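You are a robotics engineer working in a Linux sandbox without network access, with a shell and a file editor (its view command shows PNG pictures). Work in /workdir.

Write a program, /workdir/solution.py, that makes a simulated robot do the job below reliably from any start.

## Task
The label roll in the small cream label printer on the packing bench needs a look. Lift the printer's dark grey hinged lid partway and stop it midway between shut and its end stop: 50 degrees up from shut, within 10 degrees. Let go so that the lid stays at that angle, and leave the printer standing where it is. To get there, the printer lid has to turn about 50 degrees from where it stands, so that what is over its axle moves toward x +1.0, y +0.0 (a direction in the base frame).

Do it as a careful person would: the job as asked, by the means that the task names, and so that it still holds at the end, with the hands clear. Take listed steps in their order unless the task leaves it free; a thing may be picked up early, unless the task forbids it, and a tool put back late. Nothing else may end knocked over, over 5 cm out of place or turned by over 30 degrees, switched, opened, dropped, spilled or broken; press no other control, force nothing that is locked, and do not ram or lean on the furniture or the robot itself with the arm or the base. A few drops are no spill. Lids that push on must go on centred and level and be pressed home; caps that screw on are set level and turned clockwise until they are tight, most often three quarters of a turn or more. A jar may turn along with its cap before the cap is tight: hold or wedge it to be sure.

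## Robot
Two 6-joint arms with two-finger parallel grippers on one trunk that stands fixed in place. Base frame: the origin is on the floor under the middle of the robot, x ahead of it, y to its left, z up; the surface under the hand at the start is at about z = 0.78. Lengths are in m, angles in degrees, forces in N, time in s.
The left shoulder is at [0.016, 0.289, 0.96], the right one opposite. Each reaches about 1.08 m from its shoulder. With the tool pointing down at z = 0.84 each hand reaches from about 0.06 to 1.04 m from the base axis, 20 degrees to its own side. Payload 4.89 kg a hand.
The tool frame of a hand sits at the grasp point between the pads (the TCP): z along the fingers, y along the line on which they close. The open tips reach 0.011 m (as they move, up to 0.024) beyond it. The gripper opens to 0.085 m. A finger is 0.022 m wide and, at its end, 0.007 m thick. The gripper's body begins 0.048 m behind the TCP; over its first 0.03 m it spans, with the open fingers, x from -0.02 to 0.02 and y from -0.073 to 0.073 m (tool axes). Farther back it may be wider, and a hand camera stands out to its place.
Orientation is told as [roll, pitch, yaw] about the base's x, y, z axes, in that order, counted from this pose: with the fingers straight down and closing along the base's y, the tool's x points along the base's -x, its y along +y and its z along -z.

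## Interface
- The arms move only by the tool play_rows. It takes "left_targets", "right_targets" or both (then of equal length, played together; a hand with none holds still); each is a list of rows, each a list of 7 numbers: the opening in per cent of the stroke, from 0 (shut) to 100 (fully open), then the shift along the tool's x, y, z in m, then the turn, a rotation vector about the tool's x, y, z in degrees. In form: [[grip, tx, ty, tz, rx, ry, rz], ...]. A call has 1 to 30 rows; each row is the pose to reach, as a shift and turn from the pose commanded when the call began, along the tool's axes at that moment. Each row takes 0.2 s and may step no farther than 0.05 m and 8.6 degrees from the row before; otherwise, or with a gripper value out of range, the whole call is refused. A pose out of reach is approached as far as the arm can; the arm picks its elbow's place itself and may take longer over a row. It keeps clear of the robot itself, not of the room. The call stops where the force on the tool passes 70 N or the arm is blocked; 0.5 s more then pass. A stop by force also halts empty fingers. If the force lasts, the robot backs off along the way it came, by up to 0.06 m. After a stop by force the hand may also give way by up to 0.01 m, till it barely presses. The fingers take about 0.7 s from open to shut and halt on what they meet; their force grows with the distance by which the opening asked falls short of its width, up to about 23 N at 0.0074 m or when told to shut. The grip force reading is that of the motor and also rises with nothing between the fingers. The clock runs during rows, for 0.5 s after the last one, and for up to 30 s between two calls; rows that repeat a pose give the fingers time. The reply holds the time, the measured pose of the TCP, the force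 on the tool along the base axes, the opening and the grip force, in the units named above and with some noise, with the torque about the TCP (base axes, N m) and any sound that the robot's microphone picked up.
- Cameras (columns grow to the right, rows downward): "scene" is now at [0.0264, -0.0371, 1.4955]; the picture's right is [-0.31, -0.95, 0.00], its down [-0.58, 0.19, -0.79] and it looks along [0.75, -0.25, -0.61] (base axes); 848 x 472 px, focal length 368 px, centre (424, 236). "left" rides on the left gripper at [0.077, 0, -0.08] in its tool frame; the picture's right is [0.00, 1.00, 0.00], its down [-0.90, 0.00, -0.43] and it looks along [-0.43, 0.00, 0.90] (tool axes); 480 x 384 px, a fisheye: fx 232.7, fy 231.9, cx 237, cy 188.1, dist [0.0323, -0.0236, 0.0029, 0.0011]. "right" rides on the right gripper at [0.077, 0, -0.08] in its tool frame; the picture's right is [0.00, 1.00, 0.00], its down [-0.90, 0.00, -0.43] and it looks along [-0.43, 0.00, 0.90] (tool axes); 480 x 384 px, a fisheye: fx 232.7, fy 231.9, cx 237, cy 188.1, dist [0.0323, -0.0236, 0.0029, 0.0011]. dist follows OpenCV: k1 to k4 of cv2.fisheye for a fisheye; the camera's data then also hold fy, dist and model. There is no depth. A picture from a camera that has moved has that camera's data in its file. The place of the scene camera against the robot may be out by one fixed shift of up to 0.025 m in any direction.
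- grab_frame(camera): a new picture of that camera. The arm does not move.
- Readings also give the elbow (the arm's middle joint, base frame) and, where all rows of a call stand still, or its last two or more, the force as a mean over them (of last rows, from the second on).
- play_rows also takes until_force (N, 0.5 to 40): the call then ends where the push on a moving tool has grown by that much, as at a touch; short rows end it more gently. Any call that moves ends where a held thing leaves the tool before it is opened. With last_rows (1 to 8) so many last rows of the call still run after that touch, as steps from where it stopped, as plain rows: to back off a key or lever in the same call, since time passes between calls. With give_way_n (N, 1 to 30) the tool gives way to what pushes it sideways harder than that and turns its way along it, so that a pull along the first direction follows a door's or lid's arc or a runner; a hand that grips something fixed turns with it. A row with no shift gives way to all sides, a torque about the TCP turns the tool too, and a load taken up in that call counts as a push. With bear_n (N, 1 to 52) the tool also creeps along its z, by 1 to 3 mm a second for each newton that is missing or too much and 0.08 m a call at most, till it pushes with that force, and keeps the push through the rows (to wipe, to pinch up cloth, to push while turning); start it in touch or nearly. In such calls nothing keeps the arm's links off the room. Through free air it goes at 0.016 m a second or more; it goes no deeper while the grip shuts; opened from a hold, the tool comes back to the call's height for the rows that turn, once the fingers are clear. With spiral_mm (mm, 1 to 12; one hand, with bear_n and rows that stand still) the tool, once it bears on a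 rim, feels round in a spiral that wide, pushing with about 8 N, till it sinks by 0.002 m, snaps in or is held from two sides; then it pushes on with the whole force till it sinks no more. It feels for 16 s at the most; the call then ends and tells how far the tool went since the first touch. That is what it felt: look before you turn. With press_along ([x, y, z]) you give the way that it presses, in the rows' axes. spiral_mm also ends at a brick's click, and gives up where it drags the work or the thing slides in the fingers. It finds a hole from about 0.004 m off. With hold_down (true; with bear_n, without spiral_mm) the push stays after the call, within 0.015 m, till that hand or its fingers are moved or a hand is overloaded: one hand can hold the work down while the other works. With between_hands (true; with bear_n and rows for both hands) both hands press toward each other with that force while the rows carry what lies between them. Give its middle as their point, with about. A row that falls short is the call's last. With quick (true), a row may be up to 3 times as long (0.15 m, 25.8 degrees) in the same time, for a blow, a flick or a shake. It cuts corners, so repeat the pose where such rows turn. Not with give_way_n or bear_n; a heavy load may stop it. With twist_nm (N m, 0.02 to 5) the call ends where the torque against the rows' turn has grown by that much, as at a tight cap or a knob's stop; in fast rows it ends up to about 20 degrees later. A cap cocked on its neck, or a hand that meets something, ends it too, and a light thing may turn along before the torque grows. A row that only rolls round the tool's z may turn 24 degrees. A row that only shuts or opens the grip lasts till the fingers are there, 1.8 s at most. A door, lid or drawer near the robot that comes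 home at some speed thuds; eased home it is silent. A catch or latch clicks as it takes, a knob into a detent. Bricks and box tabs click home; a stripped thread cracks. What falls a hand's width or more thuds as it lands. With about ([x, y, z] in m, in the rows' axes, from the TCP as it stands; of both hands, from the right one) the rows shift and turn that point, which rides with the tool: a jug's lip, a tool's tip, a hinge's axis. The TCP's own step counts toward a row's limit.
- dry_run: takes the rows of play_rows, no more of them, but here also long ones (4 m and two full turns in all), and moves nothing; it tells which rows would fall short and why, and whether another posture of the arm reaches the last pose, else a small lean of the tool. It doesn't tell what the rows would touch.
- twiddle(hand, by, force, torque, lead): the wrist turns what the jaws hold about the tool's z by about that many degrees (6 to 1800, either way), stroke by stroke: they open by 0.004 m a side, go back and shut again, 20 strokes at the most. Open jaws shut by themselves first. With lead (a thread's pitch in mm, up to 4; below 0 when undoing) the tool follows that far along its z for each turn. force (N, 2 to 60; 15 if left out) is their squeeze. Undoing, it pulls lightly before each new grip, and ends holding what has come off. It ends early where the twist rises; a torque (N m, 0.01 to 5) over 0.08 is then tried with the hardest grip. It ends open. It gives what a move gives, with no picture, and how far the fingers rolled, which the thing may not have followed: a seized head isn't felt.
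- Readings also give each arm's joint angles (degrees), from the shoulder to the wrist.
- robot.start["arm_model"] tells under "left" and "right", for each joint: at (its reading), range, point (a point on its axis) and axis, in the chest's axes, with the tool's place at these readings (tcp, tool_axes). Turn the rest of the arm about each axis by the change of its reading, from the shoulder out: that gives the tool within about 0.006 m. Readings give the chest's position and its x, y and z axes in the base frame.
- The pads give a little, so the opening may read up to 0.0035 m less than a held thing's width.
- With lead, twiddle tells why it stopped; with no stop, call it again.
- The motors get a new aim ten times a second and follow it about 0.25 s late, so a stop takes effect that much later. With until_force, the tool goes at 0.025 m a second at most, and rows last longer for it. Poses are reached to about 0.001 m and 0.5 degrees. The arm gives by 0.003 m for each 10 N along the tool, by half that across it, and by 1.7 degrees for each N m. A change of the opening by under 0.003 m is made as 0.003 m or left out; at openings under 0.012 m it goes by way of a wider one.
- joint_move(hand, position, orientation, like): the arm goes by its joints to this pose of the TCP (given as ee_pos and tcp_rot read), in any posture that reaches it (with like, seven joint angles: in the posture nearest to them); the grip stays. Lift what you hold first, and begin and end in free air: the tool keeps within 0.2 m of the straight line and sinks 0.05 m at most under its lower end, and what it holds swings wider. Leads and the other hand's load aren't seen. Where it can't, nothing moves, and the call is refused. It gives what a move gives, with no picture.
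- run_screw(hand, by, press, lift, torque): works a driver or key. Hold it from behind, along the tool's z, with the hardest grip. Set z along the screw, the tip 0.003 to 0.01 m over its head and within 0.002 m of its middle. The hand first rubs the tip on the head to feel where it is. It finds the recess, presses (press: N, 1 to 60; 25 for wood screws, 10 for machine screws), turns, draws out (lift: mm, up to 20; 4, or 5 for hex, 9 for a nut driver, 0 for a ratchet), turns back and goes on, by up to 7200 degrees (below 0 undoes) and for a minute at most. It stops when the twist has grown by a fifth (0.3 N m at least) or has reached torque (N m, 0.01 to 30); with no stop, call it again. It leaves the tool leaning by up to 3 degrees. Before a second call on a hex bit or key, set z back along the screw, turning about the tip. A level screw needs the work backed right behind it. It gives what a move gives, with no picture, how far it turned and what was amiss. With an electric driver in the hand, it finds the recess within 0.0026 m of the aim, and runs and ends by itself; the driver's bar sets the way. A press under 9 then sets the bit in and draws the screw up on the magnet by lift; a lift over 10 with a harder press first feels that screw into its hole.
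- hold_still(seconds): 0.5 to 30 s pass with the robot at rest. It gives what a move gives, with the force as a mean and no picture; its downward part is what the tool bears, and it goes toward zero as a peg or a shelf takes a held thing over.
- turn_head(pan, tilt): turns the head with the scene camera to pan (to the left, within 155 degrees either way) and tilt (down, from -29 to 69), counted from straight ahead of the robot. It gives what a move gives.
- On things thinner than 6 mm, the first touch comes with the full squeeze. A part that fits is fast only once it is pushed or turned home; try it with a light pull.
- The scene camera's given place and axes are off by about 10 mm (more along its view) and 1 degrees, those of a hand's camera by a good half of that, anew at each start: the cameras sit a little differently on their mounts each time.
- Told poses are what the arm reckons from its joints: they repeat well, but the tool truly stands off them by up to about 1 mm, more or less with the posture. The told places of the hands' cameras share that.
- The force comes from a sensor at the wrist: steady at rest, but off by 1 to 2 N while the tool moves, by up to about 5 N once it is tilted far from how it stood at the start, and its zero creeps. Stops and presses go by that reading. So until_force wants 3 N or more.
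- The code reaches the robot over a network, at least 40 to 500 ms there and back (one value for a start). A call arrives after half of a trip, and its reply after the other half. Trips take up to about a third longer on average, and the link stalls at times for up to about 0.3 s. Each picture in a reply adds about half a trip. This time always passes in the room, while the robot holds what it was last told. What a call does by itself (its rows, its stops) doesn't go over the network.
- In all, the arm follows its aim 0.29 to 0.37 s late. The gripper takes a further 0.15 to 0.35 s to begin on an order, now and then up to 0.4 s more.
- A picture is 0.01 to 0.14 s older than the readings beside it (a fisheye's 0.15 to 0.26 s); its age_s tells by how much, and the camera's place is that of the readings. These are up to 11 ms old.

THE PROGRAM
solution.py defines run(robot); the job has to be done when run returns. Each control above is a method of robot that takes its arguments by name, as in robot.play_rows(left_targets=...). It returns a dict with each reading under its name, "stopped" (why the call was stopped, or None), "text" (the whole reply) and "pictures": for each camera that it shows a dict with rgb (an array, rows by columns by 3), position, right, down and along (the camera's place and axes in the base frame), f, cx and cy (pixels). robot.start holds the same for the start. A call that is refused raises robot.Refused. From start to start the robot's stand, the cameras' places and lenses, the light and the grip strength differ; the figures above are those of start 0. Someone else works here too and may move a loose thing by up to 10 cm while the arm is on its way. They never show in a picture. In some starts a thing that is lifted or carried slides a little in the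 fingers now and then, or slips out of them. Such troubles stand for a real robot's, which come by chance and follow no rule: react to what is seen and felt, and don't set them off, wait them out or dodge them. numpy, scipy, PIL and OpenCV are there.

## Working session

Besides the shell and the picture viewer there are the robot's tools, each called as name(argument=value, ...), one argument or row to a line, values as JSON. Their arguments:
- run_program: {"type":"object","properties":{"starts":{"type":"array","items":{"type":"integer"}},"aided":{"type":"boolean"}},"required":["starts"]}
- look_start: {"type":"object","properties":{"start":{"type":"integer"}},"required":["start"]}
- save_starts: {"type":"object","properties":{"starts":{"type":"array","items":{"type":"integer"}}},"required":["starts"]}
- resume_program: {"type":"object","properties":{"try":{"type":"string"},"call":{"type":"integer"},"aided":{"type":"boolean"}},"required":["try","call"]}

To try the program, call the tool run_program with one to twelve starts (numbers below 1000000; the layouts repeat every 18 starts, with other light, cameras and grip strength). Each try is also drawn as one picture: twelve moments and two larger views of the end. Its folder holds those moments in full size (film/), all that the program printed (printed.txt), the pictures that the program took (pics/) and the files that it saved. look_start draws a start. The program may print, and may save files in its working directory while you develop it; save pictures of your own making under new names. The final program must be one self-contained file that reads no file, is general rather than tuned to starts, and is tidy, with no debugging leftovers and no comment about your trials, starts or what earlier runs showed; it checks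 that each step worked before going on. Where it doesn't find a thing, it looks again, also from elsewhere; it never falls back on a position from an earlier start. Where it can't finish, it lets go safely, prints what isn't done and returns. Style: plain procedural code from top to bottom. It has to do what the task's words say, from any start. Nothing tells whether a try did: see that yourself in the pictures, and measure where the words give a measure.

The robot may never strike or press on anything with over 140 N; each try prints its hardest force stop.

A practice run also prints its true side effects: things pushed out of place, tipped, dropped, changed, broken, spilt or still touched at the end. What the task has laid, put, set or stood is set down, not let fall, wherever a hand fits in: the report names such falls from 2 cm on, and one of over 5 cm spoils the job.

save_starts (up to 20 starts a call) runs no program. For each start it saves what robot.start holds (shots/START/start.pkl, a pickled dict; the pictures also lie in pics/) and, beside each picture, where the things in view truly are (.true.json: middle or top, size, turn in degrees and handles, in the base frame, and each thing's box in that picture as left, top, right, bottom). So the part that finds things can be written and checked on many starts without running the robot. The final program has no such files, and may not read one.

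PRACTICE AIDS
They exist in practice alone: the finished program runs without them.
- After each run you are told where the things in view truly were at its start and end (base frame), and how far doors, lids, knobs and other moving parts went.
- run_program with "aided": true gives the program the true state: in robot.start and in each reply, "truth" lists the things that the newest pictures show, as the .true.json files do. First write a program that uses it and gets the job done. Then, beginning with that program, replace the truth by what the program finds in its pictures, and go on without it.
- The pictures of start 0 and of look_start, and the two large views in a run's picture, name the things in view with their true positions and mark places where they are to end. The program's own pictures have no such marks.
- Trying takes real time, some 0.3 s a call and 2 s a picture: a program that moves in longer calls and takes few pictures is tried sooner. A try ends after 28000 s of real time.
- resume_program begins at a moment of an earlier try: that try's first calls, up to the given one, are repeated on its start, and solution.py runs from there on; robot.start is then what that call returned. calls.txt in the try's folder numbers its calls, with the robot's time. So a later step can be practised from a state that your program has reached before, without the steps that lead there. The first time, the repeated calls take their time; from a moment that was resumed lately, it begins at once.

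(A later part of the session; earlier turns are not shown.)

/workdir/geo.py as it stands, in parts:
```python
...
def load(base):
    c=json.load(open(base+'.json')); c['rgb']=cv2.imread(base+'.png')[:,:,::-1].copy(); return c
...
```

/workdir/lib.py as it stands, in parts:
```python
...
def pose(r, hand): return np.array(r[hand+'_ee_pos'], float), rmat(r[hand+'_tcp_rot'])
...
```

```bash
cd /workdir; cat > solution.py <<'EOF'
"""Lift the label printer's lid to 50 degrees and let go.

The printer is found by matching the outlines of its dark parts to the pictures. One hand
pinches the tab on the lid's front by its two ends and leads it round the hinge. The lid's
angle is then measured in a new picture and corrected where needed.

A printer pose is [x, y, z, yaw, lid angle]: the middle of the hinge in the base frame (m) and
two angles (degrees). The printer's own axes start at the hinge: x to its back, z up.
A tool pose is (position, rotation matrix).
"""
import cv2
import numpy as np
from scipy.ndimage import map_coordinates
from scipy.optimize import least_squares
from scipy.spatial.transform import Rotation

GOAL_ANGLE = 50.0
GOOD_ENOUGH = 5.0
TOLERANCE = 10.0
ROUNDS = 10

BENCH_Z = 0.78
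HINGE_Z = BENCH_Z + 0.087
TAB_WIDTH = 0.05
TAB_POINT = np.array([-0.1965, 0.0, 0.016])
CREAM_FRONT = np.array([[-0.187, y, -0.015] for y in (-0.05, -0.035, 0.035, 0.05)])
LEAST_MATCH = 0.55

OPEN, SHUT = 100, 0
TOUCH_FORCE = 6.0
LIFT_FORCE = 12.0
STAND_OFF = 0.045
TOOL_DOWN = np.diag([-1.0, 1.0, -1.0])
PINCH_POINT = np.array([-0.007, 0.0, 0.016])  # on the pads at the tab's width, in tool axes
CAMERA_PLACE = np.array([0.077, 0.0, -0.08])
CAMERA_AXES = np.array([[0.0, 1.0, 0.0], [-0.903, 0.0, -0.43], [-0.43, 0.0, 0.903]])
SIDES = {"left": 1.0, "right": -1.0}

# Where the bench is looked over from, in turn: the camera and the head's pan.
LOOKOUTS = [("scene", 0), ("right", 0), ("left", 0), ("scene", 20), ("scene", -20)]

# Edges of an open finger pad that the hand camera sees against the room, in tool axes:
# from, to, outward direction, number of samples.
PAD_EDGES = [
    ([-0.0117, 0.0432, -0.024], [-0.0117, 0.0432, 0.007], [-1, -1, 0], 14),
    ([-0.007, 0.0432, 0.0106], [0.006, 0.0432, 0.0106], [0, -1, 1], 8),
    ([0.0094, 0.044, 0.0084], [0.0094, 0.048, 0.0084], [1, 0, 1], 6),
    ([0.0094, 0.0503, 0.005], [0.0094, 0.0503, 0.009], [1, 1, 0], 3),
]


# ---------------------------------------------------------------- geometry

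def turn(axis, degrees):
    return Rotation.from_euler(axis, degrees, degrees=True).as_matrix()


def unit(vectors):
    return vectors / np.maximum(np.linalg.norm(vectors, axis=-1, keepdims=True), 1e-12)


def box(xs, ys, zs, corner=0.0, edge=0.0):
    """Vertices of a box whose upright corners and top edges are rounded."""
    arc = np.radians([0, 30, 60, 90])
    levels = [(zs[0], corner)]
    levels += [(zs[1] - edge * (1 - np.sin(a)), corner - edge * (1 - np.cos(a))) for a in arc]
    vertices = [[x + sx * radius * np.cos(a), y + sy * radius * np.sin(a), z]
                for z, radius in levels
                for sx, x in ((-1, xs[0] + corner), (1, xs[1] - corner))
                for sy, y in ((-1, ys[0] + corner), (1, ys[1] - corner))
                for a in arc]
    return np.unique(vertices, axis=0)


# The printer's dark parts: vertices, whether the part turns with the lid, and the number of
# samples on its outline. The tab only hides outlines; the opening shows once the lid is up.
LID = (box((-0.1855, 0.0), (-0.0645, 0.0645), (-0.0004, 0.0342), 0.0093, 0.006), True, 110)
TAB = (box((-0.201, -0.186), (-0.025, 0.025), (0.0135, 0.018)), True, 0)
TRAY = (box((-0.2176, -0.1888), (-0.0397, 0.0397), (-0.0365, -0.0314)), False, 44)
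SWITCH = (box((-0.2197, -0.188), (-0.0435, -0.0214), (-0.0727, -0.0629)), False, 16)
OPENING = (box((-0.1778, -0.0121), (-0.0545, 0.0545), (-0.0032, -0.0032), 0.006), False, 44)


def part_axes(printer, on_lid):
    return turn("z", printer[3]) @ turn("y", printer[4] if on_lid else 0.0)


def pinch_pose(printer, angle, back=0.0):
    """The tool pose that pinches the tab at a lid angle, or stands back from it."""
    axes = turn("z", printer[3]) @ turn("y", 0.2 * angle - 55.0) @ TOOL_DOWN
    tab = printer[:3] + turn("z", printer[3]) @ turn("y", angle) @ TAB_POINT
    return tab - axes @ (PINCH_POINT + [0.0, 0.0, back]), axes


def overview_pose(printer, swing):
    """A tool pose clear of the lid's sweep, from which the whole printer shows."""
    heading = turn("z", printer[3] + swing)
    return printer[:3] + heading @ [-0.29, 0.0, 0.2], heading @ turn("y", -40.0) @ TOOL_DOWN


# ---------------------------------------------------------------- pictures

def make_view(picture):
    grey = cv2.GaussianBlur(picture["rgb"].astype(np.float32).mean(axis=2), (0, 0), 0.7)
    axes = np.array([picture["right"], picture["down"], picture["along"]])
    return dict(picture, grey=grey, axes=axes, position=np.array(picture["position"]))


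def mounted(view, mount, tool=(np.zeros(3), np.eye(3))):
    """A hand camera's view, given the camera's shift and turn on its mount and the tool pose."""
    return dict(view, position=tool[0] + tool[1] @ (CAMERA_PLACE + mount[:3]),
                axes=Rotation.from_rotvec(mount[3:]).as_matrix() @ CAMERA_AXES @ tool[1].T)


def project(view, points):
    seen = (points - view["position"]) @ view["axes"].T
    if view.get("model") == "fisheye":
        radius = np.maximum(np.hypot(seen[..., 0], seen[..., 1]), 1e-9)
        angle = np.arctan2(radius, seen[..., 2])
        scale = angle * np.polyval([*view["dist"][::-1], 1.0], angle ** 2) / radius
    else:
        scale = 1.0 / np.maximum(seen[..., 2], 1e-3)
    focal = [view["f"], view.get("fy", view["f"])]
    return seen[..., :2] * scale[..., None] * focal + [view["cx"], view["cy"]]


def brightness(view, pixels):
    return map_coordinates(view["grey"], [pixels[..., 1], pixels[..., 0]], order=1, mode="nearest")


def outward_ways(view, points, normals):
    return unit(project(view, points + 0.001 * normals) - project(view, points))


def contrast(view, points, normals, shifts):
    """Per shift and outline point: how much darker it is inside than outside, at most 1."""
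    pixels = project(view, points + shifts[:, None])
    across = 2.5 * outward_ways(view, points, normals)
    ratio = (brightness(view, pixels + across) + 8) / (brightness(view, pixels - across) + 8)
    return np.clip(np.log(ratio) / 0.4, -1, 1)


def find_edges(view, points, normals, reach):
    """The dark-to-bright edge within reach pixels of each point: pixel, direction, weight."""
    pixels = project(view, points)
    ways = outward_ways(view, points, normals)
    steps = np.arange(-reach - 1.5, reach + 1.6, 0.5)
    profile = brightness(view, pixels[:, None] + steps[:, None] * ways[:, None])
    rise, steps = profile[:, 4:] - profile[:, :-4], steps[2:-2]
    best = 1 + np.argmax((rise * np.exp(-0.5 * (steps / reach) ** 2))[:, 1:-1], axis=1)
    before, peak, after = (rise[np.arange(len(best)), best + k] for k in (-1, 0, 1))
    between = 0.5 * (after - before) / np.maximum(2 * peak - before - after, 1e-6)
    offset = steps[best] + 0.5 * np.clip(between, -1, 1)
    weight = np.clip((peak - 4) / 20, 0, 1) * (np.abs(between) < 2)
    return pixels + offset[:, None] * ways, ways, weight


def fit_to_edges(pixels_of, edges, first, expected, spread, reach):
    """Values near the expected ones that bring pixels_of(values) onto the edges, and the
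    share of the points that then lie on one."""
    found, ways, weight = edges
    soft = reach / 4

    def gaps(values):
        return np.sum((pixels_of(values) - found) * ways, axis=1)

    def misfit(values):
        return np.r_[weight * soft * np.arctan(gaps(values) / soft), (values - expected) / spread]

    values = least_squares(misfit, first, x_scale=spread).x
    return values, np.mean((np.abs(gaps(values)) < 1.5) & (weight > 0.1))


def calibrate_mount(view):
    """How the hand camera sits on its mount, from its picture of the open pads; or None."""
    points, normals = [], []
    for mirror in ([1, -1, 1], [1, 1, 1]):
        for start, end, outward, count in PAD_EDGES:
            normal = unit(np.cross(np.subtract(end, start), start - CAMERA_PLACE))
            points += list(np.linspace(start, end, count) * mirror)
            normals += [normal * np.sign(normal @ outward) * mirror] * count
    points, normals = np.array(points), np.array(normals)
    shifts = np.mgrid[-14:15, -12:13, -16:17].reshape(3, -1).T * 0.0015
    scores = contrast(mounted(view, np.zeros(6)), points, normals, -shifts).mean(axis=1)
    mount = np.r_[shifts[np.argmax(scores)], 0.0, 0.0, 0.0]
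    for reach in (5, 3, 2):
        edges = find_edges(mounted(view, mount), points, normals, reach)
        mount, share = fit_to_edges(lambda values: project(mounted(view, values), points), edges,
                                    mount, np.zeros(6), np.repeat([0.02, 0.009], 3), reach)
    return mount if share > 0.75 else None


def silhouette(eye, vertices):
    """The closed outline of a convex part seen from the eye, and its sides' outward normals."""
    rays = unit(vertices - eye)
    ahead = unit(rays.mean(axis=0))
    side = unit(np.cross(ahead, [0.0, 1.0, 0.2]))
    flat = np.c_[rays @ side, rays @ np.cross(ahead, side)] / (rays @ ahead)[:, None]
    order = cv2.convexHull(np.float32(1000 * flat), returnPoints=False).ravel()
    order = np.r_[order, order[0]]
    normals = unit(np.cross(rays[order[1:]], rays[order[:-1]]))
    return vertices[order], -np.sign(normals @ ahead)[:, None] * normals


def printer_outline(eye, printer):
    """Points on the free outlines of the dark parts, their normals, and which are the lid's."""
    parts = [LID, TAB, TRAY, SWITCH] + ([OPENING] if printer[4] > 3.0 else [])
    axes = {on_lid: part_axes(printer, on_lid) for on_lid in (False, True)}
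    shapes = [silhouette(eye, printer[:3] + vertices @ axes[on_lid].T)
              for vertices, on_lid, _ in parts]
    pieces = []
    for (_, on_lid, count), (corners, normals) in zip(parts, shapes):
        run = np.r_[0, np.cumsum(np.linalg.norm(np.diff(unit(corners - eye), axis=0), axis=1))]
        at = (np.arange(count) + 0.5) / max(count, 1) * run[-1]
        points = np.transpose([np.interp(at, run, column) for column in corners.T])
        free = np.ones(count, bool)
        for other, sides in shapes:
            if other is not corners:
                free &= ((points - eye) @ sides.T).max(axis=1) > 0.002
        pieces.append((points[free], normals[np.searchsorted(run, at) - 1][free],
                       np.full(free.sum(), on_lid)))
    return [np.concatenate(column) for column in zip(*pieces)]


def printer_scores(view, printer, shifts):
    """For each shift of the printer, how well it explains the picture (at most 1): its
    outlines are dark inside, and all of the lid is darker than the cream front."""
    points, normals, on_lid = printer_outline(view["position"], printer)
    dark = contrast(view, points, normals, shifts)
    lid_outline = dark[:, on_lid].mean(axis=1)
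    body_outline = dark[:, ~on_lid].sum(axis=1) / max(np.sum(~on_lid), 10)
    lid_points = 0.6 * points[on_lid][::8] + 0.4 * points[on_lid].mean(axis=0)
    front_points = printer[:3] + CREAM_FRONT @ part_axes(printer, False).T
    lid = brightness(view, project(view, lid_points + shifts[:, None])).max(axis=1)
    front = brightness(view, project(view, front_points + shifts[:, None])).mean(axis=1)
    shades = np.clip(np.log((front + 8) / (lid + 8)) / 0.3, -1, 1)
    return 0.45 * lid_outline + 0.3 * body_outline + 0.25 * shades


def search_printer(view, middle, spans, yaws, angles):
    """The few printer poses on a grid round the middle (x, y) that score best."""
    step = 2.2 * np.linalg.norm([*middle, HINGE_Z] - view["position"]) / view["f"]
    shifts = np.c_[np.mgrid[-5:5, -5:5].reshape(2, -1).T * step, np.zeros(100)]
    counts = np.ceil(np.array(spans) / (10 * step) - 0.5).astype(int)
    cells = np.mgrid[-counts[0]:counts[0] + 1, -counts[1]:counts[1] + 1].reshape(2, -1).T
    candidates = []
    for x, y in middle + 10 * step * cells:
        for yaw in yaws:
            for angle in angles:
                printer = np.array([x, y, HINGE_Z, yaw, angle])
                scores = printer_scores(view, printer, shifts)
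                candidates.append((scores.max(), printer + [*shifts[np.argmax(scores)], 0, 0]))
    candidates.sort(key=lambda candidate: -candidate[0])
    return [printer for _, printer in candidates[:8]]


def refine_printer(view, expected, spread, reaches):
    """The printer pose fitted to the edges in the view, and how well it matches (at most 1)."""
    printer = expected
    for reach in reaches:
        points, normals, on_lid = printer_outline(view["position"], printer)
        offsets, on_lid = points - printer[:3], on_lid[:, None]
        local = np.where(on_lid, offsets @ part_axes(printer, True),
                         offsets @ part_axes(printer, False))

        def pixels_of(pose):
            return project(view, pose[:3] + np.where(on_lid, local @ part_axes(pose, True).T,
                                                     local @ part_axes(pose, False).T))

        printer, share = fit_to_edges(pixels_of, find_edges(view, points, normals, reach),
                                      printer, expected, np.array(spread), reach)
    return printer, (share + printer_scores(view, printer, np.zeros((1, 3)))[0]) / 2


def best_printer(view, candidates):
    """The candidate that matches best once it is fitted; None if none matches well."""
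    fits = [refine_printer(view, printer, [0.01, 0.01, 0.003, 5.0, 3.0], (6, 5, 4, 3, 2))
            for printer in candidates]
    printer, match = max(fits, key=lambda fit: fit[1])
    return printer if match > LEAST_MATCH else None


# ---------------------------------------------------------------- moves

def settled_pose(robot, hand):
    reply = robot.hold_still(seconds=0.5)
    return np.array(reply[hand + "_ee_pos"]), turn("xyz", reply[hand + "_tcp_rot"]) @ TOOL_DOWN


def row(grip, start, goal):
    """The row that leads from one tool pose to another."""
    shift = start[1].T @ (goal[0] - start[0])
    twist = Rotation.from_matrix(start[1].T @ goal[1]).as_rotvec(degrees=True)
    return np.r_[grip, shift, twist]


def play(robot, hand, rows, **options):
    return robot.play_rows(**{hand + "_targets": np.asarray(rows, float).tolist()}, **options)


def move(robot, hand, goal, **options):
    """Take the open hand straight to a tool pose. True if it got there."""
    whole = row(OPEN, settled_pose(robot, hand), goal)
    count = int(max(np.linalg.norm(whole[1:4]) / 0.035, np.linalg.norm(whole[4:]) / 7.0)) + 1
    rows = [[OPEN, *(whole[1:] * share)] for share in np.linspace(0, 1, min(count, 30) + 1)[1:]]
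    reply = play(robot, hand, rows, **options)
    return not reply["stopped"] and np.linalg.norm(reply[hand + "_ee_pos"] - goal[0]) < 0.006


def let_go(robot, hand):
    """Open the fingers and draw them straight back."""
    play(robot, hand, [[OPEN, 0, 0, 0, 0, 0, 0]] * 2)
    play(robot, hand, [[OPEN, 0, 0, -STAND_OFF * k / 3, 0, 0, 0] for k in (1, 2, 3)])


def park(robot, hand):
    """Take the hand high up to its own side, out of the head's view and the other arm's way."""
    move(robot, hand, (np.array([0.42, 0.34 * SIDES[hand], 1.25]), TOOL_DOWN))


def take_view(robot, camera):
    return make_view(robot.grab_frame(camera=camera)["pictures"][camera])


def holds_tab(reply, hand):
    return abs(reply[hand + "_gripper_width"] - TAB_WIDTH) < 0.005


# ---------------------------------------------------------------- steps

def survey(robot, camera, pan, angles):
    """Look over the bench within the arms' reach. A rough printer pose, or None."""
    for hand in SIDES:
        park(robot, hand)
    if camera == "scene":
        robot.turn_head(pan=pan, tilt=35)
    else:
        move(robot, camera, (np.array([0.55, 0.12 * SIDES[camera], 1.2]),
                             turn("y", -40.0) @ TOOL_DOWN))
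    robot.hold_still(seconds=0.5)
    view = take_view(robot, camera)
    if camera != "scene":
        park(robot, camera)
    candidates = search_printer(view, np.array([0.95, 0.0]), (0.25, 0.4), range(-36, 37, 12), angles)
    return best_printer(view, candidates)


def inspect(robot, hand, printer):
    """Measure the printer from in front of it. Its pose and the camera's mount, or None twice."""
    for swing in (0, 0, 15, -15):
        move(robot, hand, overview_pose(printer, swing))
        tool = settled_pose(robot, hand)
        view = take_view(robot, hand)
        mount = calibrate_mount(view)
        if mount is not None:
            view = mounted(view, mount, tool)
        yaws = printer[3] + np.arange(-32, 33, 8)
        candidates = search_printer(view, printer[:2], (0.14, 0.14), yaws, [printer[4]])
        candidates += search_printer(view, printer[:2], (0.0, 0.0), [printer[3]], range(0, 101, 2))
        found = best_printer(view, candidates)
        if found is None:
            continue
        centred = np.linalg.norm(found[:2] - printer[:2]) < 0.03 and abs(found[3] - printer[3]) < 8
        if centred and mount is not None:
            return found, mount
        printer = found
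    return None, None


def turn_lid(robot, hand, mount, printer):
    """Pinch the tab and lead the lid to its goal. What went amiss, or None."""
    if not move(robot, hand, pinch_pose(printer, printer[4], STAND_OFF), until_force=TOUCH_FORCE):
        return "the hand did not get in front of the tab"
    tool = settled_pose(robot, hand)
    view = mounted(take_view(robot, hand), mount, tool)
    printer, match = refine_printer(view, printer, [0.003, 0.003, 0.003, 0.5, 1.0], (9, 7, 5, 3, 2))
    if match < LEAST_MATCH:
        return "the printer is no longer where it was seen"

    pinch = pinch_pose(printer, printer[4])
    if not move(robot, hand, pinch, until_force=TOUCH_FORCE):
        return "the fingers did not get beside the tab"
    if not holds_tab(play(robot, hand, [[SHUT, 0, 0, 0, 0, 0, 0]] * 2), hand):
        return "the fingers missed the tab"

    count = int(abs(GOAL_ANGLE - printer[4]) / 2.0) + 1
    angles = np.linspace(printer[4], GOAL_ANGLE, min(count, 30) + 1)[1:]
    rows = [row(SHUT, pinch, pinch_pose(printer, angle)) for angle in angles]
    reply = play(robot, hand, rows, until_force=LIFT_FORCE)
    if not holds_tab(reply, hand):
        return "the tab slipped out of the fingers"
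    if reply["stopped"]:
        return f"the lift was stopped ({reply['stopped']})"
    return None


def run(robot):
    printer, hand, surveys, angles = None, None, 0, [0.0]
    for rounds_left in reversed(range(ROUNDS)):
        if printer is None:
            printer = survey(robot, *LOOKOUTS[surveys % len(LOOKOUTS)], angles)
            surveys += 1
            if printer is None:
                continue
            hand = "left" if printer[1] > 0 else "right"

        printer, mount = inspect(robot, hand, printer)
        if printer is None:
            continue
        if abs(printer[4] - GOAL_ANGLE) <= GOOD_ENOUGH or not rounds_left:
            break

        trouble = turn_lid(robot, hand, mount, printer)
        let_go(robot, hand)
        angles = [0.0, GOAL_ANGLE / 2, GOAL_ANGLE]
        if trouble:
            print(f"Looking again: {trouble}.")
        else:
            printer[4] = GOAL_ANGLE

    if hand:
        park(robot, hand)
    if printer is None:
        print("Not done: the printer was not found, so its lid is not known to stand at 50 degrees.")
    elif abs(printer[4] - GOAL_ANGLE) > TOLERANCE:
        print(f"Not done: the lid stands at {printer[4]:.0f} degrees instead of 50.")
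    else:
        print(f"Done: the lid stands at {printer[4]:.0f} degrees and the hands are clear.")
EOF
cat > t1.py <<'EOF'
from solution import *
import solution as S, pickle, json, time
np.set_printoptions(suppress=True,precision=3,linewidth=150)
def best(v,c): return max([refine_printer(v,p,[0.01,0.01,0.003,5,3],(6,5,4,3,2)) for p in c],key=lambda f:f[1])
if __name__=='__main__':
  for s in range(18):
    d=pickle.load(open(f'shots/{s}/start.pkl','rb')); tr=json.load(open(f'shots/{s}/pics/000_scene.true.json'))['things'][0]['pivot']
    v=make_view(d['pictures']['scene']); t=time.time()
    F=lambda v:best(v,search_printer(v,np.array([0.95,0]),(0.25,0.4),range(-36,37,12),(0,)))
    p,sc=F(v); dt=time.time()-t
    pts=printer_outline(v['position'],p)[0]; uv=project(v,pts); g=v['grey'].copy(); x0,y0=(uv.min(0)-4).astype(int); x1,y1=(uv.max(0)+8).astype(int); g[y0:y1,x0:x1]=np.median(g[y1:y1+10,x0:x1])
    p2,sc2=F(dict(v,grey=g))
    print(s,p[:3]-tr,p[3:].round(1),round(sc,2),'| false',round(sc2,2),round(dt,1))
EOF
cat > t2.py <<'EOF'
from t1 import *
np.set_printoptions(suppress=True,precision=1,linewidth=170)
sc=np.array([1000,1000,1000,1,1])
for s in range(1,13):
    E={e['tag']:e for e in pickle.load(open(f'runs/005_start{s}/data.pkl','rb'))}
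    tr=lambda e:np.r_[e['truth']['pivot'],-np.degrees(e['truth']['axis'][0]),e['truth']['now']]
    m=calibrate_mount(make_view(E['look']['pic'])); o=''
    p=tr(E['far'])+[.023,-.011,0,0,0]
    for k,k2 in [('far','pre'),('check','back')]:
        v=mounted(make_view(E[k]['pic']),m,E[k]['pose'])
        p,c=best(v,search_printer(v,p[:2],(.14,.14),p[3]+np.arange(-32,33,8),[p[4]])+search_printer(v,p[:2],(0,0),[p[3]],range(0,101,2)))
        o+=f' {k} {(p-tr(E[k]))*sc} {c:.2f}'
        v=mounted(make_view(E[k2]['pic']),m,E[k2]['pose']); T=tr(E[k2])
        q,c=refine_printer(v,p,[.003,.003,.003,.5,1],(9,7,5,3,2))
        o+=f' tab {1000*(pinch_pose(q,q[4])[0]-pinch_pose(T,T[4])[0])} {c:.2f} |'
    print(s,o,tr(E[k])[4])
EOF
python3 t1.py > o1 & python3 t2.py; wait; cat o1
```

```text
1  far [-1.  -4.4  0.9 -0.6  0. ] 0.84 tab [-1.  -0.1  0.2] 0.86 | check [-0.5 -3.2  0.8 -0.6  0. ] 0.81 tab [-0.9 -0.1  0.7] 0.88 | 8.4
2  far [ 0.3 -0.2 -2.3 -0.1  0.4] 0.83 tab [ 0.2  0.1 -0.7] 0.89 | check [-1.6 -0.9 -1.3 -0.1  0.2] 0.84 tab [-0.1 -0.3 -0.6] 0.77 | 35.1
3  far [-0.9 -1.6 -4.1 -0.1  0.4] 0.81 tab [-0.8 -0.5 -2. ] 0.83 | check [-2.1 -0.6 -2.8  0.   0.2] 0.87 tab [-0.4 -0.  -0.8] 0.72 | 50.5
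4  far [ 1.  -2.9 -0.2 -0.5 -0.1] 0.80 tab [ 0.3 -0.8 -0.7] 0.91 | check [ 0.2 -0.9  0.9  0.  -0.2] 0.89 tab [ 0.3 -1.3 -0.6] 0.74 | 50.1
5  far [ 0.4  0.7 -0.4  0.4  0.1] 0.85 tab [-0.2 -0.4 -0.7] 0.92 | check [ 0.3  1.7 -0.9  0.2  0.3] 0.91 tab [ 1.2  0.3 -1. ] 0.80 | 50.3
6  far [-0.1 -0.8  0.6 -0.   0.1] 0.89 tab [ 0.1 -1.  -0.5] 0.93 | check [ 0.5 -1.2  0.1  0.2  0.5] 0.89 tab [ 1.3 -1.5 -0.3] 0.55 | 65.1
7  far [-0.6 -0.7  0.6 -0.1  0. ] 0.83 tab [-0.3  0.   0.1] 0.91 | check [-0.6 -0.1  0.7  0.1  0.2] 0.86 tab [-0.2 -0.6 -0.1] 0.73 | 50.8
8  far [-0.5 -1.2  2.5 -0.1 -0. ] 0.79 tab [-0.3 -0.3  1.1] 0.89 | check [ 0.9 -0.4  2.3 -0.1 -0.4] 0.75 tab [-0.  -0.2  1.1] 0.90 | 20.2
9  far [ 0.  -1.4  1.4  0.  -0. ] 0.85 tab [-0.5 -0.6  0.4] 0.93 | check [ 0.1 -1.   0.2 -0.4  0. ] 0.90 tab [-0.5 -0.6  0.9] 0.77 | 50.3
10  far [-0.9 -2.2 -3.3 -0.7  0.2] 0.85 tab [-1.1 -0.2 -1.4] 0.94 | check [-2.6 -2.1 -3.5 -0.4  0.6] 0.87 tab [-0.4 -0.7 -0.8] 0.46 | 65.4
11  far [ 0.8 -2.6 -0.6 -0.4  0.3] 0.88 tab [ 0.9 -1.1  0.5] 0.92 | check [ 0.2 -2.7  0.1 -0.1 -0.1] 0.77 tab [-0.1 -1.4  0.6] 0.90 | 20.4
12  far [-0.9  1.   1.4  0.1  0.1] 0.83 tab [-1.6  0.5  1.2] 0.95 | check [ 1.7  1.2 -0.9 -0.1  0.3] 0.86 tab [-0.5  1.2  0.9] 0.73 | 35.7
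0 [-0.033 -0.021 -0.004] [-0.9  2. ] 0.78 | false 0.34 2.1
1 [ 0.011 -0.014  0.002] [0.2 0.2] 0.9 | false 0.47 1.2
2 [0.017 0.023 0.001] [0.3 0.3] 0.85 | false 0.42 1.4
3 [ 0.033 -0.002  0.002] [-1.  -0.8] 0.81 | false 0.5 1.5
4 [ 0.019 -0.005  0.   ] [0.7 0.1] 0.86 | false 0.28 1.2
5 [ 0.012  0.004 -0.004] [0.6 0.4] 0.84 | false 0.45 1.5
6 [-0.022  0.01  -0.003] [0.1 0.1] 0.9 | false 0.32 1.5
7 [-0.053  0.022 -0.002] [ 1.6 -0.5] 0.76 | false 0.33 1.4
8 [ 0.008  0.017 -0.003] [ 0.5 -0. ] 0.86 | false 0.3 2.1
9 [ 0.033 -0.032  0.003] [-0.7 -0.4] 0.84 | false 0.29 1.6
10 [-0.037 -0.    -0.002] [ 0.3 -0.1] 0.7 | false 0.4 2.3
11 [-0.032  0.01  -0.002] [ 0.4 -0.1] 0.78 | false 0.35 1.5
12 [-0.003 -0.005  0.001] [-0.1  0.2] 0.88 | false 0.28 1.9
13 [-0.004  0.006 -0.003] [0.9 0.2] 0.88 | false 0.36 2.1
14 [ 0.035 -0.037  0.003] [-0.9  0.1] 0.85 | false 0.3 2.1
15 [ 0.004  0.021 -0.002] [-0.3 -0.4] 0.91 | false 0.36 1.4
16 [ 0.021 -0.007  0.003] [-0.6  0.2] 0.81 | false 0.38 1.9
17 [0.015 0.023 0.003] [ 0.9 -0.1] 0.9 | false 0.38 1.3
```

```bash
cd /workdir && cat -n solution.py
```

```text
     1	"""Lift the label printer's lid to 50 degrees and let go.
     2	
     3	The printer is found by matching the outlines of its dark parts to the pictures. One hand
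     4	pinches the tab on the lid's front by its two ends and leads it round the hinge. The lid's
     5	angle is then measured in a new picture and corrected where needed.
     6	
     7	A printer pose is [x, y, z, yaw, lid angle]: the middle of the hinge in the base frame (m) and
     8	two angles (degrees). The printer's own axes start at the hinge: x to its back, z up.
     9	A tool pose is (position, rotation matrix).
    10	"""
    11	import cv2
    12	import numpy as np
    13	from scipy.ndimage import map_coordinates
    14	from scipy.optimize import least_squares
    15	from scipy.spatial.transform import Rotation
    16	
    17	GOAL_ANGLE = 50.0
    18	GOOD_ENOUGH = 5.0
    19	TOLERANCE = 10.0
    20	ROUNDS = 10
    21	
    22	BENCH_Z = 0.78
    23	HINGE_Z = BENCH_Z + 0.087
    24	TAB_WIDTH = 0.05
    25	TAB_POINT = np.array([-0.1965, 0.0, 0.016])
    26	CREAM_FRONT = np.array([[-0.187, y, -0.015] for y in (-0.05, -0.035, 0.035, 0.05)])
    27	LEAST_MATCH = 0.55
    28	
    29	OPEN, SHUT = 100, 0
    30	TOUCH_FORCE = 6.0
    31	LIFT_FORCE = 12.0
    32	STAND_OFF = 0.045
    33	TOOL_DOWN = np.diag([-1.0, 1.0, -1.0])
    34	PINCH_POINT = np.array([-0.007, 0.0, 0.016])  # on the pads at the tab's width, in tool axes
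    35	CAMERA_PLACE = np.array([0.077, 0.0, -0.08])
    36	CAMERA_AXES = np.array([[0.0, 1.0, 0.0], [-0.903, 0.0, -0.43], [-0.43, 0.0, 0.903]])
    37	SIDES = {"left": 1.0, "right": -1.0}
    38	
    39	# Where the bench is looked over from, in turn: the camera and the head's pan.
    40	LOOKOUTS = [("scene", 0), ("right", 0), ("left", 0), ("scene", 20), ("scene", -20)]
    41	
    42	# Edges of an open finger pad that the hand camera sees against the room, in tool axes:
    43	# from, to, outward direction, number of samples.
    44	PAD_EDGES = [
    45	    ([-0.0117, 0.0432, -0.024], [-0.0117, 0.0432, 0.007], [-1, -1, 0], 14),
    46	    ([-0.007, 0.0432, 0.0106], [0.006, 0.0432, 0.0106], [0, -1, 1], 8),
    47	    ([0.0094, 0.044, 0.0084], [0.0094, 0.048, 0.0084], [1, 0, 1], 6),
    48	    ([0.0094, 0.0503, 0.005], [0.0094, 0.0503, 0.009], [1, 1, 0], 3),
    49	]
    50	
    51	
    52	# ---------------------------------------------------------------- geometry
    53	
    54	def turn(axis, degrees):
    55	    return Rotation.from_euler(axis, degrees, degrees=True).as_matrix()
    56	
    57	
    58	def unit(vectors):
    59	    return vectors / np.maximum(np.linalg.norm(vectors, axis=-1, keepdims=True), 1e-12)
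    60	
    61	
    62	def box(xs, ys, zs, corner=0.0, edge=0.0):
    63	    """Vertices of a box whose upright corners and top edges are rounded."""
    64	    arc = np.radians([0, 30, 60, 90])
    65	    levels = [(zs[0], corner)]
    66	    levels += [(zs[1] - edge * (1 - np.sin(a)), corner - edge * (1 - np.cos(a))) for a in arc]
    67	    vertices = [[x + sx * radius * np.cos(a), y + sy * radius * np.sin(a), z]
    68	                for z, radius in levels
    69	                for sx, x in ((-1, xs[0] + corner), (1, xs[1] - corner))
    70	                for sy, y in ((-1, ys[0] + corner), (1, ys[1] - corner))
    71	                for a in arc]
    72	    return np.unique(vertices, axis=0)
    73	
    74	
    75	# The printer's dark parts: vertices, whether the part turns with the lid, and the number of
    76	# samples on its outline. The tab only hides outlines; the opening shows once the lid is up.
    77	LID = (box((-0.1855, 0.0), (-0.0645, 0.0645), (-0.0004, 0.0342), 0.0093, 0.006), True, 110)
    78	TAB = (box((-0.201, -0.186), (-0.025, 0.025), (0.0135, 0.018)), True, 0)
    79	TRAY = (box((-0.2176, -0.1888), (-0.0397, 0.0397), (-0.0365, -0.0314)), False, 44)
    80	SWITCH = (box((-0.2197, -0.188), (-0.0435, -0.0214), (-0.0727, -0.0629)), False, 16)
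    81	OPENING = (box((-0.1778, -0.0121), (-0.0545, 0.0545), (-0.0032, -0.0032), 0.006), False, 44)
    82	
    83	
    84	def part_axes(printer, on_lid):
    85	    return turn("z", printer[3]) @ turn("y", printer[4] if on_lid else 0.0)
    86	
    87	
    88	def pinch_pose(printer, angle, back=0.0):
    89	    """The tool pose that pinches the tab at a lid angle, or stands back from it."""
    90	    axes = turn("z", printer[3]) @ turn("y", 0.2 * angle - 55.0) @ TOOL_DOWN
    91	    tab = printer[:3] + turn("z", printer[3]) @ turn("y", angle) @ TAB_POINT
    92	    return tab - axes @ (PINCH_POINT + [0.0, 0.0, back]), axes
    93	
    94	
    95	def overview_pose(printer, swing):
    96	    """A tool pose clear of the lid's sweep, from which the whole printer shows."""
    97	    heading = turn("z", printer[3] + swing)
    98	    return printer[:3] + heading @ [-0.29, 0.0, 0.2], heading @ turn("y", -40.0) @ TOOL_DOWN
    99	
   100	
   101	# ---------------------------------------------------------------- pictures
   102	
   103	def make_view(picture):
   104	    grey = cv2.GaussianBlur(picture["rgb"].astype(np.float32).mean(axis=2), (0, 0), 0.7)
   105	    axes = np.array([picture["right"], picture["down"], picture["along"]])
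   106	    return dict(picture, grey=grey, axes=axes, position=np.array(picture["position"]))
   107	
   108	
   109	def mounted(view, mount, tool=(np.zeros(3), np.eye(3))):
   110	    """A hand camera's view, given the camera's shift and turn on its mount and the tool pose."""
   111	    return dict(view, position=tool[0] + tool[1] @ (CAMERA_PLACE + mount[:3]),
   112	                axes=Rotation.from_rotvec(mount[3:]).as_matrix() @ CAMERA_AXES @ tool[1].T)
   113	
   114	
   115	def project(view, points):
   116	    seen = (points - view["position"]) @ view["axes"].T
   117	    if view.get("model") == "fisheye":
   118	        radius = np.maximum(np.hypot(seen[..., 0], seen[..., 1]), 1e-9)
   119	        angle = np.arctan2(radius, seen[..., 2])
   120	        scale = angle * np.polyval([*view["dist"][::-1], 1.0], angle ** 2) / radius
   121	    else:
   122	        scale = 1.0 / np.maximum(seen[..., 2], 1e-3)
   123	    focal = [view["f"], view.get("fy", view["f"])]
   124	    return seen[..., :2] * scale[..., None] * focal + [view["cx"], view["cy"]]
   125	
   126	
   127	def brightness(view, pixels):
   128	    return map_coordinates(view["grey"], [pixels[..., 1], pixels[..., 0]], order=1, mode="nearest")
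   129	
   130	
   131	def outward_ways(view, points, normals):
   132	    return unit(project(view, points + 0.001 * normals) - project(view, points))
   133	
   134	
   135	def contrast(view, points, normals, shifts):
   136	    """Per shift and outline point: how much darker it is inside than outside, at most 1."""
   137	    pixels = project(view, points + shifts[:, None])
   138	    across = 2.5 * outward_ways(view, points, normals)
   139	    ratio = (brightness(view, pixels + across) + 8) / (brightness(view, pixels - across) + 8)
   140	    return np.clip(np.log(ratio) / 0.4, -1, 1)
   141	
   142	
   143	def find_edges(view, points, normals, reach):
   144	    """The dark-to-bright edge within reach pixels of each point: pixel, direction, weight."""
   145	    pixels = project(view, points)
   146	    ways = outward_ways(view, points, normals)
   147	    steps = np.arange(-reach - 1.5, reach + 1.6, 0.5)
   148	    profile = brightness(view, pixels[:, None] + steps[:, None] * ways[:, None])
   149	    rise, steps = profile[:, 4:] - profile[:, :-4], steps[2:-2]
   150	    best = 1 + np.argmax((rise * np.exp(-0.5 * (steps / reach) ** 2))[:, 1:-1], axis=1)
   151	    before, peak, after = (rise[np.arange(len(best)), best + k] for k in (-1, 0, 1))
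   152	    between = 0.5 * (after - before) / np.maximum(2 * peak - before - after, 1e-6)
   153	    offset = steps[best] + 0.5 * np.clip(between, -1, 1)
   154	    weight = np.clip((peak - 4) / 20, 0, 1) * (np.abs(between) < 2)
   155	    return pixels + offset[:, None] * ways, ways, weight
   156	
   157	
   158	def fit_to_edges(pixels_of, edges, first, expected, spread, reach):
   159	    """Values near the expected ones that bring pixels_of(values) onto the edges, and the
   160	    share of the points that then lie on one."""
   161	    found, ways, weight = edges
   162	    soft = reach / 4
   163	
   164	    def gaps(values):
   165	        return np.sum((pixels_of(values) - found) * ways, axis=1)
   166	
   167	    def misfit(values):
   168	        return np.r_[weight * soft * np.arctan(gaps(values) / soft), (values - expected) / spread]
   169	
   170	    values = least_squares(misfit, first, x_scale=spread).x
   171	    return values, np.mean((np.abs(gaps(values)) < 1.5) & (weight > 0.1))
   172	
   173	
   174	def calibrate_mount(view):
   175	    """How the hand camera sits on its mount, from its picture of the open pads; or None."""
   176	    points, normals = [], []
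   177	    for mirror in ([1, -1, 1], [1, 1, 1]):
   178	        for start, end, outward, count in PAD_EDGES:
   179	            normal = unit(np.cross(np.subtract(end, start), start - CAMERA_PLACE))
   180	            points += list(np.linspace(start, end, count) * mirror)
   181	            normals += [normal * np.sign(normal @ outward) * mirror] * count
   182	    points, normals = np.array(points), np.array(normals)
   183	    shifts = np.mgrid[-14:15, -12:13, -16:17].reshape(3, -1).T * 0.0015
   184	    scores = contrast(mounted(view, np.zeros(6)), points, normals, -shifts).mean(axis=1)
   185	    mount = np.r_[shifts[np.argmax(scores)], 0.0, 0.0, 0.0]
   186	    for reach in (5, 3, 2):
   187	        edges = find_edges(mounted(view, mount), points, normals, reach)
   188	        mount, share = fit_to_edges(lambda values: project(mounted(view, values), points), edges,
   189	                                    mount, np.zeros(6), np.repeat([0.02, 0.009], 3), reach)
   190	    return mount if share > 0.75 else None
   191	
   192	
   193	def silhouette(eye, vertices):
   194	    """The closed outline of a convex part seen from the eye, and its sides' outward normals."""
   195	    rays = unit(vertices - eye)
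   196	    ahead = unit(rays.mean(axis=0))
   197	    side = unit(np.cross(ahead, [0.0, 1.0, 0.2]))
   198	    flat = np.c_[rays @ side, rays @ np.cross(ahead, side)] / (rays @ ahead)[:, None]
   199	    order = cv2.convexHull(np.float32(1000 * flat), returnPoints=False).ravel()
   200	    order = np.r_[order, order[0]]
   201	    normals = unit(np.cross(rays[order[1:]], rays[order[:-1]]))
   202	    return vertices[order], -np.sign(normals @ ahead)[:, None] * normals
   203	
   204	
   205	def printer_outline(eye, printer):
   206	    """Points on the free outlines of the dark parts, their normals, and which are the lid's."""
   207	    parts = [LID, TAB, TRAY, SWITCH] + ([OPENING] if printer[4] > 3.0 else [])
   208	    axes = {on_lid: part_axes(printer, on_lid) for on_lid in (False, True)}
   209	    shapes = [silhouette(eye, printer[:3] + vertices @ axes[on_lid].T)
   210	              for vertices, on_lid, _ in parts]
   211	    pieces = []
   212	    for (_, on_lid, count), (corners, normals) in zip(parts, shapes):
   213	        run = np.r_[0, np.cumsum(np.linalg.norm(np.diff(unit(corners - eye), axis=0), axis=1))]
   214	        at = (np.arange(count) + 0.5) / max(count, 1) * run[-1]
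   215	        points = np.transpose([np.interp(at, run, column) for column in corners.T])
   216	        free = np.ones(count, bool)
   217	        for other, sides in shapes:
   218	            if other is not corners:
   219	                free &= ((points - eye) @ sides.T).max(axis=1) > 0.002
   220	        pieces.append((points[free], normals[np.searchsorted(run, at) - 1][free],
   221	                       np.full(free.sum(), on_lid)))
   222	    return [np.concatenate(column) for column in zip(*pieces)]
   223	
   224	
   225	def printer_scores(view, printer, shifts):
   226	    """For each shift of the printer, how well it explains the picture (at most 1): its
   227	    outlines are dark inside, and all of the lid is darker than the cream front."""
   228	    points, normals, on_lid = printer_outline(view["position"], printer)
   229	    dark = contrast(view, points, normals, shifts)
   230	    lid_outline = dark[:, on_lid].mean(axis=1)
   231	    body_outline = dark[:, ~on_lid].sum(axis=1) / max(np.sum(~on_lid), 10)
   232	    lid_points = 0.6 * points[on_lid][::8] + 0.4 * points[on_lid].mean(axis=0)
   233	    front_points = printer[:3] + CREAM_FRONT @ part_axes(printer, False).T
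   234	    lid = brightness(view, project(view, lid_points + shifts[:, None])).max(axis=1)
   235	    front = brightness(view, project(view, front_points + shifts[:, None])).mean(axis=1)
   236	    shades = np.clip(np.log((front + 8) / (lid + 8)) / 0.3, -1, 1)
   237	    return 0.45 * lid_outline + 0.3 * body_outline + 0.25 * shades
   238	
   239	
   240	def search_printer(view, middle, spans, yaws, angles):
   241	    """The few printer poses on a grid round the middle (x, y) that score best."""
   242	    step = 2.2 * np.linalg.norm([*middle, HINGE_Z] - view["position"]) / view["f"]
   243	    shifts = np.c_[np.mgrid[-5:5, -5:5].reshape(2, -1).T * step, np.zeros(100)]
   244	    counts = np.ceil(np.array(spans) / (10 * step) - 0.5).astype(int)
   245	    cells = np.mgrid[-counts[0]:counts[0] + 1, -counts[1]:counts[1] + 1].reshape(2, -1).T
   246	    candidates = []
   247	    for x, y in middle + 10 * step * cells:
   248	        for yaw in yaws:
   249	            for angle in angles:
   250	                printer = np.array([x, y, HINGE_Z, yaw, angle])
   251	                scores = printer_scores(view, printer, shifts)
   252	                candidates.append((scores.max(), printer + [*shifts[np.argmax(scores)], 0, 0]))
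   253	    candidates.sort(key=lambda candidate: -candidate[0])
   254	    return [printer for _, printer in candidates[:8]]
   255	
   256	
   257	def refine_printer(view, expected, spread, reaches):
   258	    """The printer pose fitted to the edges in the view, and how well it matches (at most 1)."""
   259	    printer = expected
   260	    for reach in reaches:
   261	        points, normals, on_lid = printer_outline(view["position"], printer)
   262	        offsets, on_lid = points - printer[:3], on_lid[:, None]
   263	        local = np.where(on_lid, offsets @ part_axes(printer, True),
   264	                         offsets @ part_axes(printer, False))
   265	
   266	        def pixels_of(pose):
   267	            return project(view, pose[:3] + np.where(on_lid, local @ part_axes(pose, True).T,
   268	                                                     local @ part_axes(pose, False).T))
   269	
   270	        printer, share = fit_to_edges(pixels_of, find_edges(view, points, normals, reach),
   271	                                      printer, expected, np.array(spread), reach)
   272	    return printer, (share + printer_scores(view, printer, np.zeros((1, 3)))[0]) / 2
   273	
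   274	
   275	def best_printer(view, candidates):
   276	    """The candidate that matches best once it is fitted; None if none matches well."""
   277	    fits = [refine_printer(view, printer, [0.01, 0.01, 0.003, 5.0, 3.0], (6, 5, 4, 3, 2))
   278	            for printer in candidates]
   279	    printer, match = max(fits, key=lambda fit: fit[1])
   280	    return printer if match > LEAST_MATCH else None
   281	
   282	
   283	# ---------------------------------------------------------------- moves
   284	
   285	def settled_pose(robot, hand):
   286	    reply = robot.hold_still(seconds=0.5)
   287	    return np.array(reply[hand + "_ee_pos"]), turn("xyz", reply[hand + "_tcp_rot"]) @ TOOL_DOWN
   288	
   289	
   290	def row(grip, start, goal):
   291	    """The row that leads from one tool pose to another."""
   292	    shift = start[1].T @ (goal[0] - start[0])
   293	    twist = Rotation.from_matrix(start[1].T @ goal[1]).as_rotvec(degrees=True)
   294	    return np.r_[grip, shift, twist]
   295	
   296	
   297	def play(robot, hand, rows, **options):
   298	    return robot.play_rows(**{hand + "_targets": np.asarray(rows, float).tolist()}, **options)
   299	
   300	
   301	def move(robot, hand, goal, **options):
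   302	    """Take the open hand straight to a tool pose. True if it got there."""
   303	    whole = row(OPEN, settled_pose(robot, hand), goal)
   304	    count = int(max(np.linalg.norm(whole[1:4]) / 0.035, np.linalg.norm(whole[4:]) / 7.0)) + 1
   305	    rows = [[OPEN, *(whole[1:] * share)] for share in np.linspace(0, 1, min(count, 30) + 1)[1:]]
   306	    reply = play(robot, hand, rows, **options)
   307	    return not reply["stopped"] and np.linalg.norm(reply[hand + "_ee_pos"] - goal[0]) < 0.006
   308	
   309	
   310	def let_go(robot, hand):
   311	    """Open the fingers and draw them straight back."""
   312	    play(robot, hand, [[OPEN, 0, 0, 0, 0, 0, 0]] * 2)
   313	    play(robot, hand, [[OPEN, 0, 0, -STAND_OFF * k / 3, 0, 0, 0] for k in (1, 2, 3)])
   314	
   315	
   316	def park(robot, hand):
   317	    """Take the hand high up to its own side, out of the head's view and the other arm's way."""
   318	    move(robot, hand, (np.array([0.42, 0.34 * SIDES[hand], 1.25]), TOOL_DOWN))
   319	
   320	
   321	def take_view(robot, camera):
   322	    return make_view(robot.grab_frame(camera=camera)["pictures"][camera])
   323	
   324	
   325	def holds_tab(reply, hand):
   326	    return abs(reply[hand + "_gripper_width"] - TAB_WIDTH) < 0.005
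   327	
   328	
   329	# ---------------------------------------------------------------- steps
   330	
   331	def survey(robot, camera, pan, angles):
   332	    """Look over the bench within the arms' reach. A rough printer pose, or None."""
   333	    for hand in SIDES:
   334	        park(robot, hand)
   335	    if camera == "scene":
   336	        robot.turn_head(pan=pan, tilt=35)
   337	    else:
   338	        move(robot, camera, (np.array([0.55, 0.12 * SIDES[camera], 1.2]),
   339	                             turn("y", -40.0) @ TOOL_DOWN))
   340	    robot.hold_still(seconds=0.5)
   341	    view = take_view(robot, camera)
   342	    if camera != "scene":
   343	        park(robot, camera)
   344	    candidates = search_printer(view, np.array([0.95, 0.0]), (0.25, 0.4), range(-36, 37, 12), angles)
   345	    return best_printer(view, candidates)
   346	
   347	
   348	def inspect(robot, hand, printer):
   349	    """Measure the printer from in front of it. Its pose and the camera's mount, or None twice."""
   350	    for swing in (0, 0, 15, -15):
   351	        move(robot, hand, overview_pose(printer, swing))
   352	        tool = settled_pose(robot, hand)
   353	        view = take_view(robot, hand)
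   354	        mount = calibrate_mount(view)
   355	        if mount is not None:
   356	            view = mounted(view, mount, tool)
   357	        yaws = printer[3] + np.arange(-32, 33, 8)
   358	        candidates = search_printer(view, printer[:2], (0.14, 0.14), yaws, [printer[4]])
   359	        candidates += search_printer(view, printer[:2], (0.0, 0.0), [printer[3]], range(0, 101, 2))
   360	        found = best_printer(view, candidates)
   361	        if found is None:
   362	            continue
   363	        centred = np.linalg.norm(found[:2] - printer[:2]) < 0.03 and abs(found[3] - printer[3]) < 8
   364	        if centred and mount is not None:
   365	            return found, mount
   366	        printer = found
   367	    return None, None
   368	
   369	
   370	def turn_lid(robot, hand, mount, printer):
   371	    """Pinch the tab and lead the lid to its goal. What went amiss, or None."""
   372	    if not move(robot, hand, pinch_pose(printer, printer[4], STAND_OFF), until_force=TOUCH_FORCE):
   373	        return "the hand did not get in front of the tab"
   374	    tool = settled_pose(robot, hand)
   375	    view = mounted(take_view(robot, hand), mount, tool)
   376	    printer, match = refine_printer(view, printer, [0.003, 0.003, 0.003, 0.5, 1.0], (9, 7, 5, 3, 2))
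   377	    if match < LEAST_MATCH:
   378	        return "the printer is no longer where it was seen"
   379	
   380	    pinch = pinch_pose(printer, printer[4])
   381	    if not move(robot, hand, pinch, until_force=TOUCH_FORCE):
   382	        return "the fingers did not get beside the tab"
   383	    if not holds_tab(play(robot, hand, [[SHUT, 0, 0, 0, 0, 0, 0]] * 2), hand):
   384	        return "the fingers missed the tab"
   385	
   386	    count = int(abs(GOAL_ANGLE - printer[4]) / 2.0) + 1
   387	    angles = np.linspace(printer[4], GOAL_ANGLE, min(count, 30) + 1)[1:]
   388	    rows = [row(SHUT, pinch, pinch_pose(printer, angle)) for angle in angles]
   389	    reply = play(robot, hand, rows, until_force=LIFT_FORCE)
   390	    if not holds_tab(reply, hand):
   391	        return "the tab slipped out of the fingers"
   392	    if reply["stopped"]:
   393	        return f"the lift was stopped ({reply['stopped']})"
   394	    return None
   395	
   396	
   397	def run(robot):
   398	    printer, hand, surveys, angles = None, None, 0, [0.0]
   399	    for rounds_left in reversed(range(ROUNDS)):
   400	        if printer is None:
   401	            printer = survey(robot, *LOOKOUTS[surveys % len(LOOKOUTS)], angles)
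   402	            surveys += 1
   403	            if printer is None:
   404	                continue
   405	            hand = "left" if printer[1] > 0 else "right"
   406	
   407	        printer, mount = inspect(robot, hand, printer)
   408	        if printer is None:
   409	            continue
   410	        if abs(printer[4] - GOAL_ANGLE) <= GOOD_ENOUGH or not rounds_left:
   411	            break
   412	
   413	        trouble = turn_lid(robot, hand, mount, printer)
   414	        let_go(robot, hand)
   415	        angles = [0.0, GOAL_ANGLE / 2, GOAL_ANGLE]
   416	        if trouble:
   417	            print(f"Looking again: {trouble}.")
   418	        else:
   419	            printer[4] = GOAL_ANGLE
   420	
   421	    if hand:
   422	        park(robot, hand)
   423	    if printer is None:
   424	        print("Not done: the printer was not found, so its lid is not known to stand at 50 degrees.")
   425	    elif abs(printer[4] - GOAL_ANGLE) > TOLERANCE:
   426	        print(f"Not done: the lid stands at {printer[4]:.0f} degrees instead of 50.")
   427	    else:
   428	        print(f"Done: the lid stands at {printer[4]:.0f} degrees and the hands are clear.")
```

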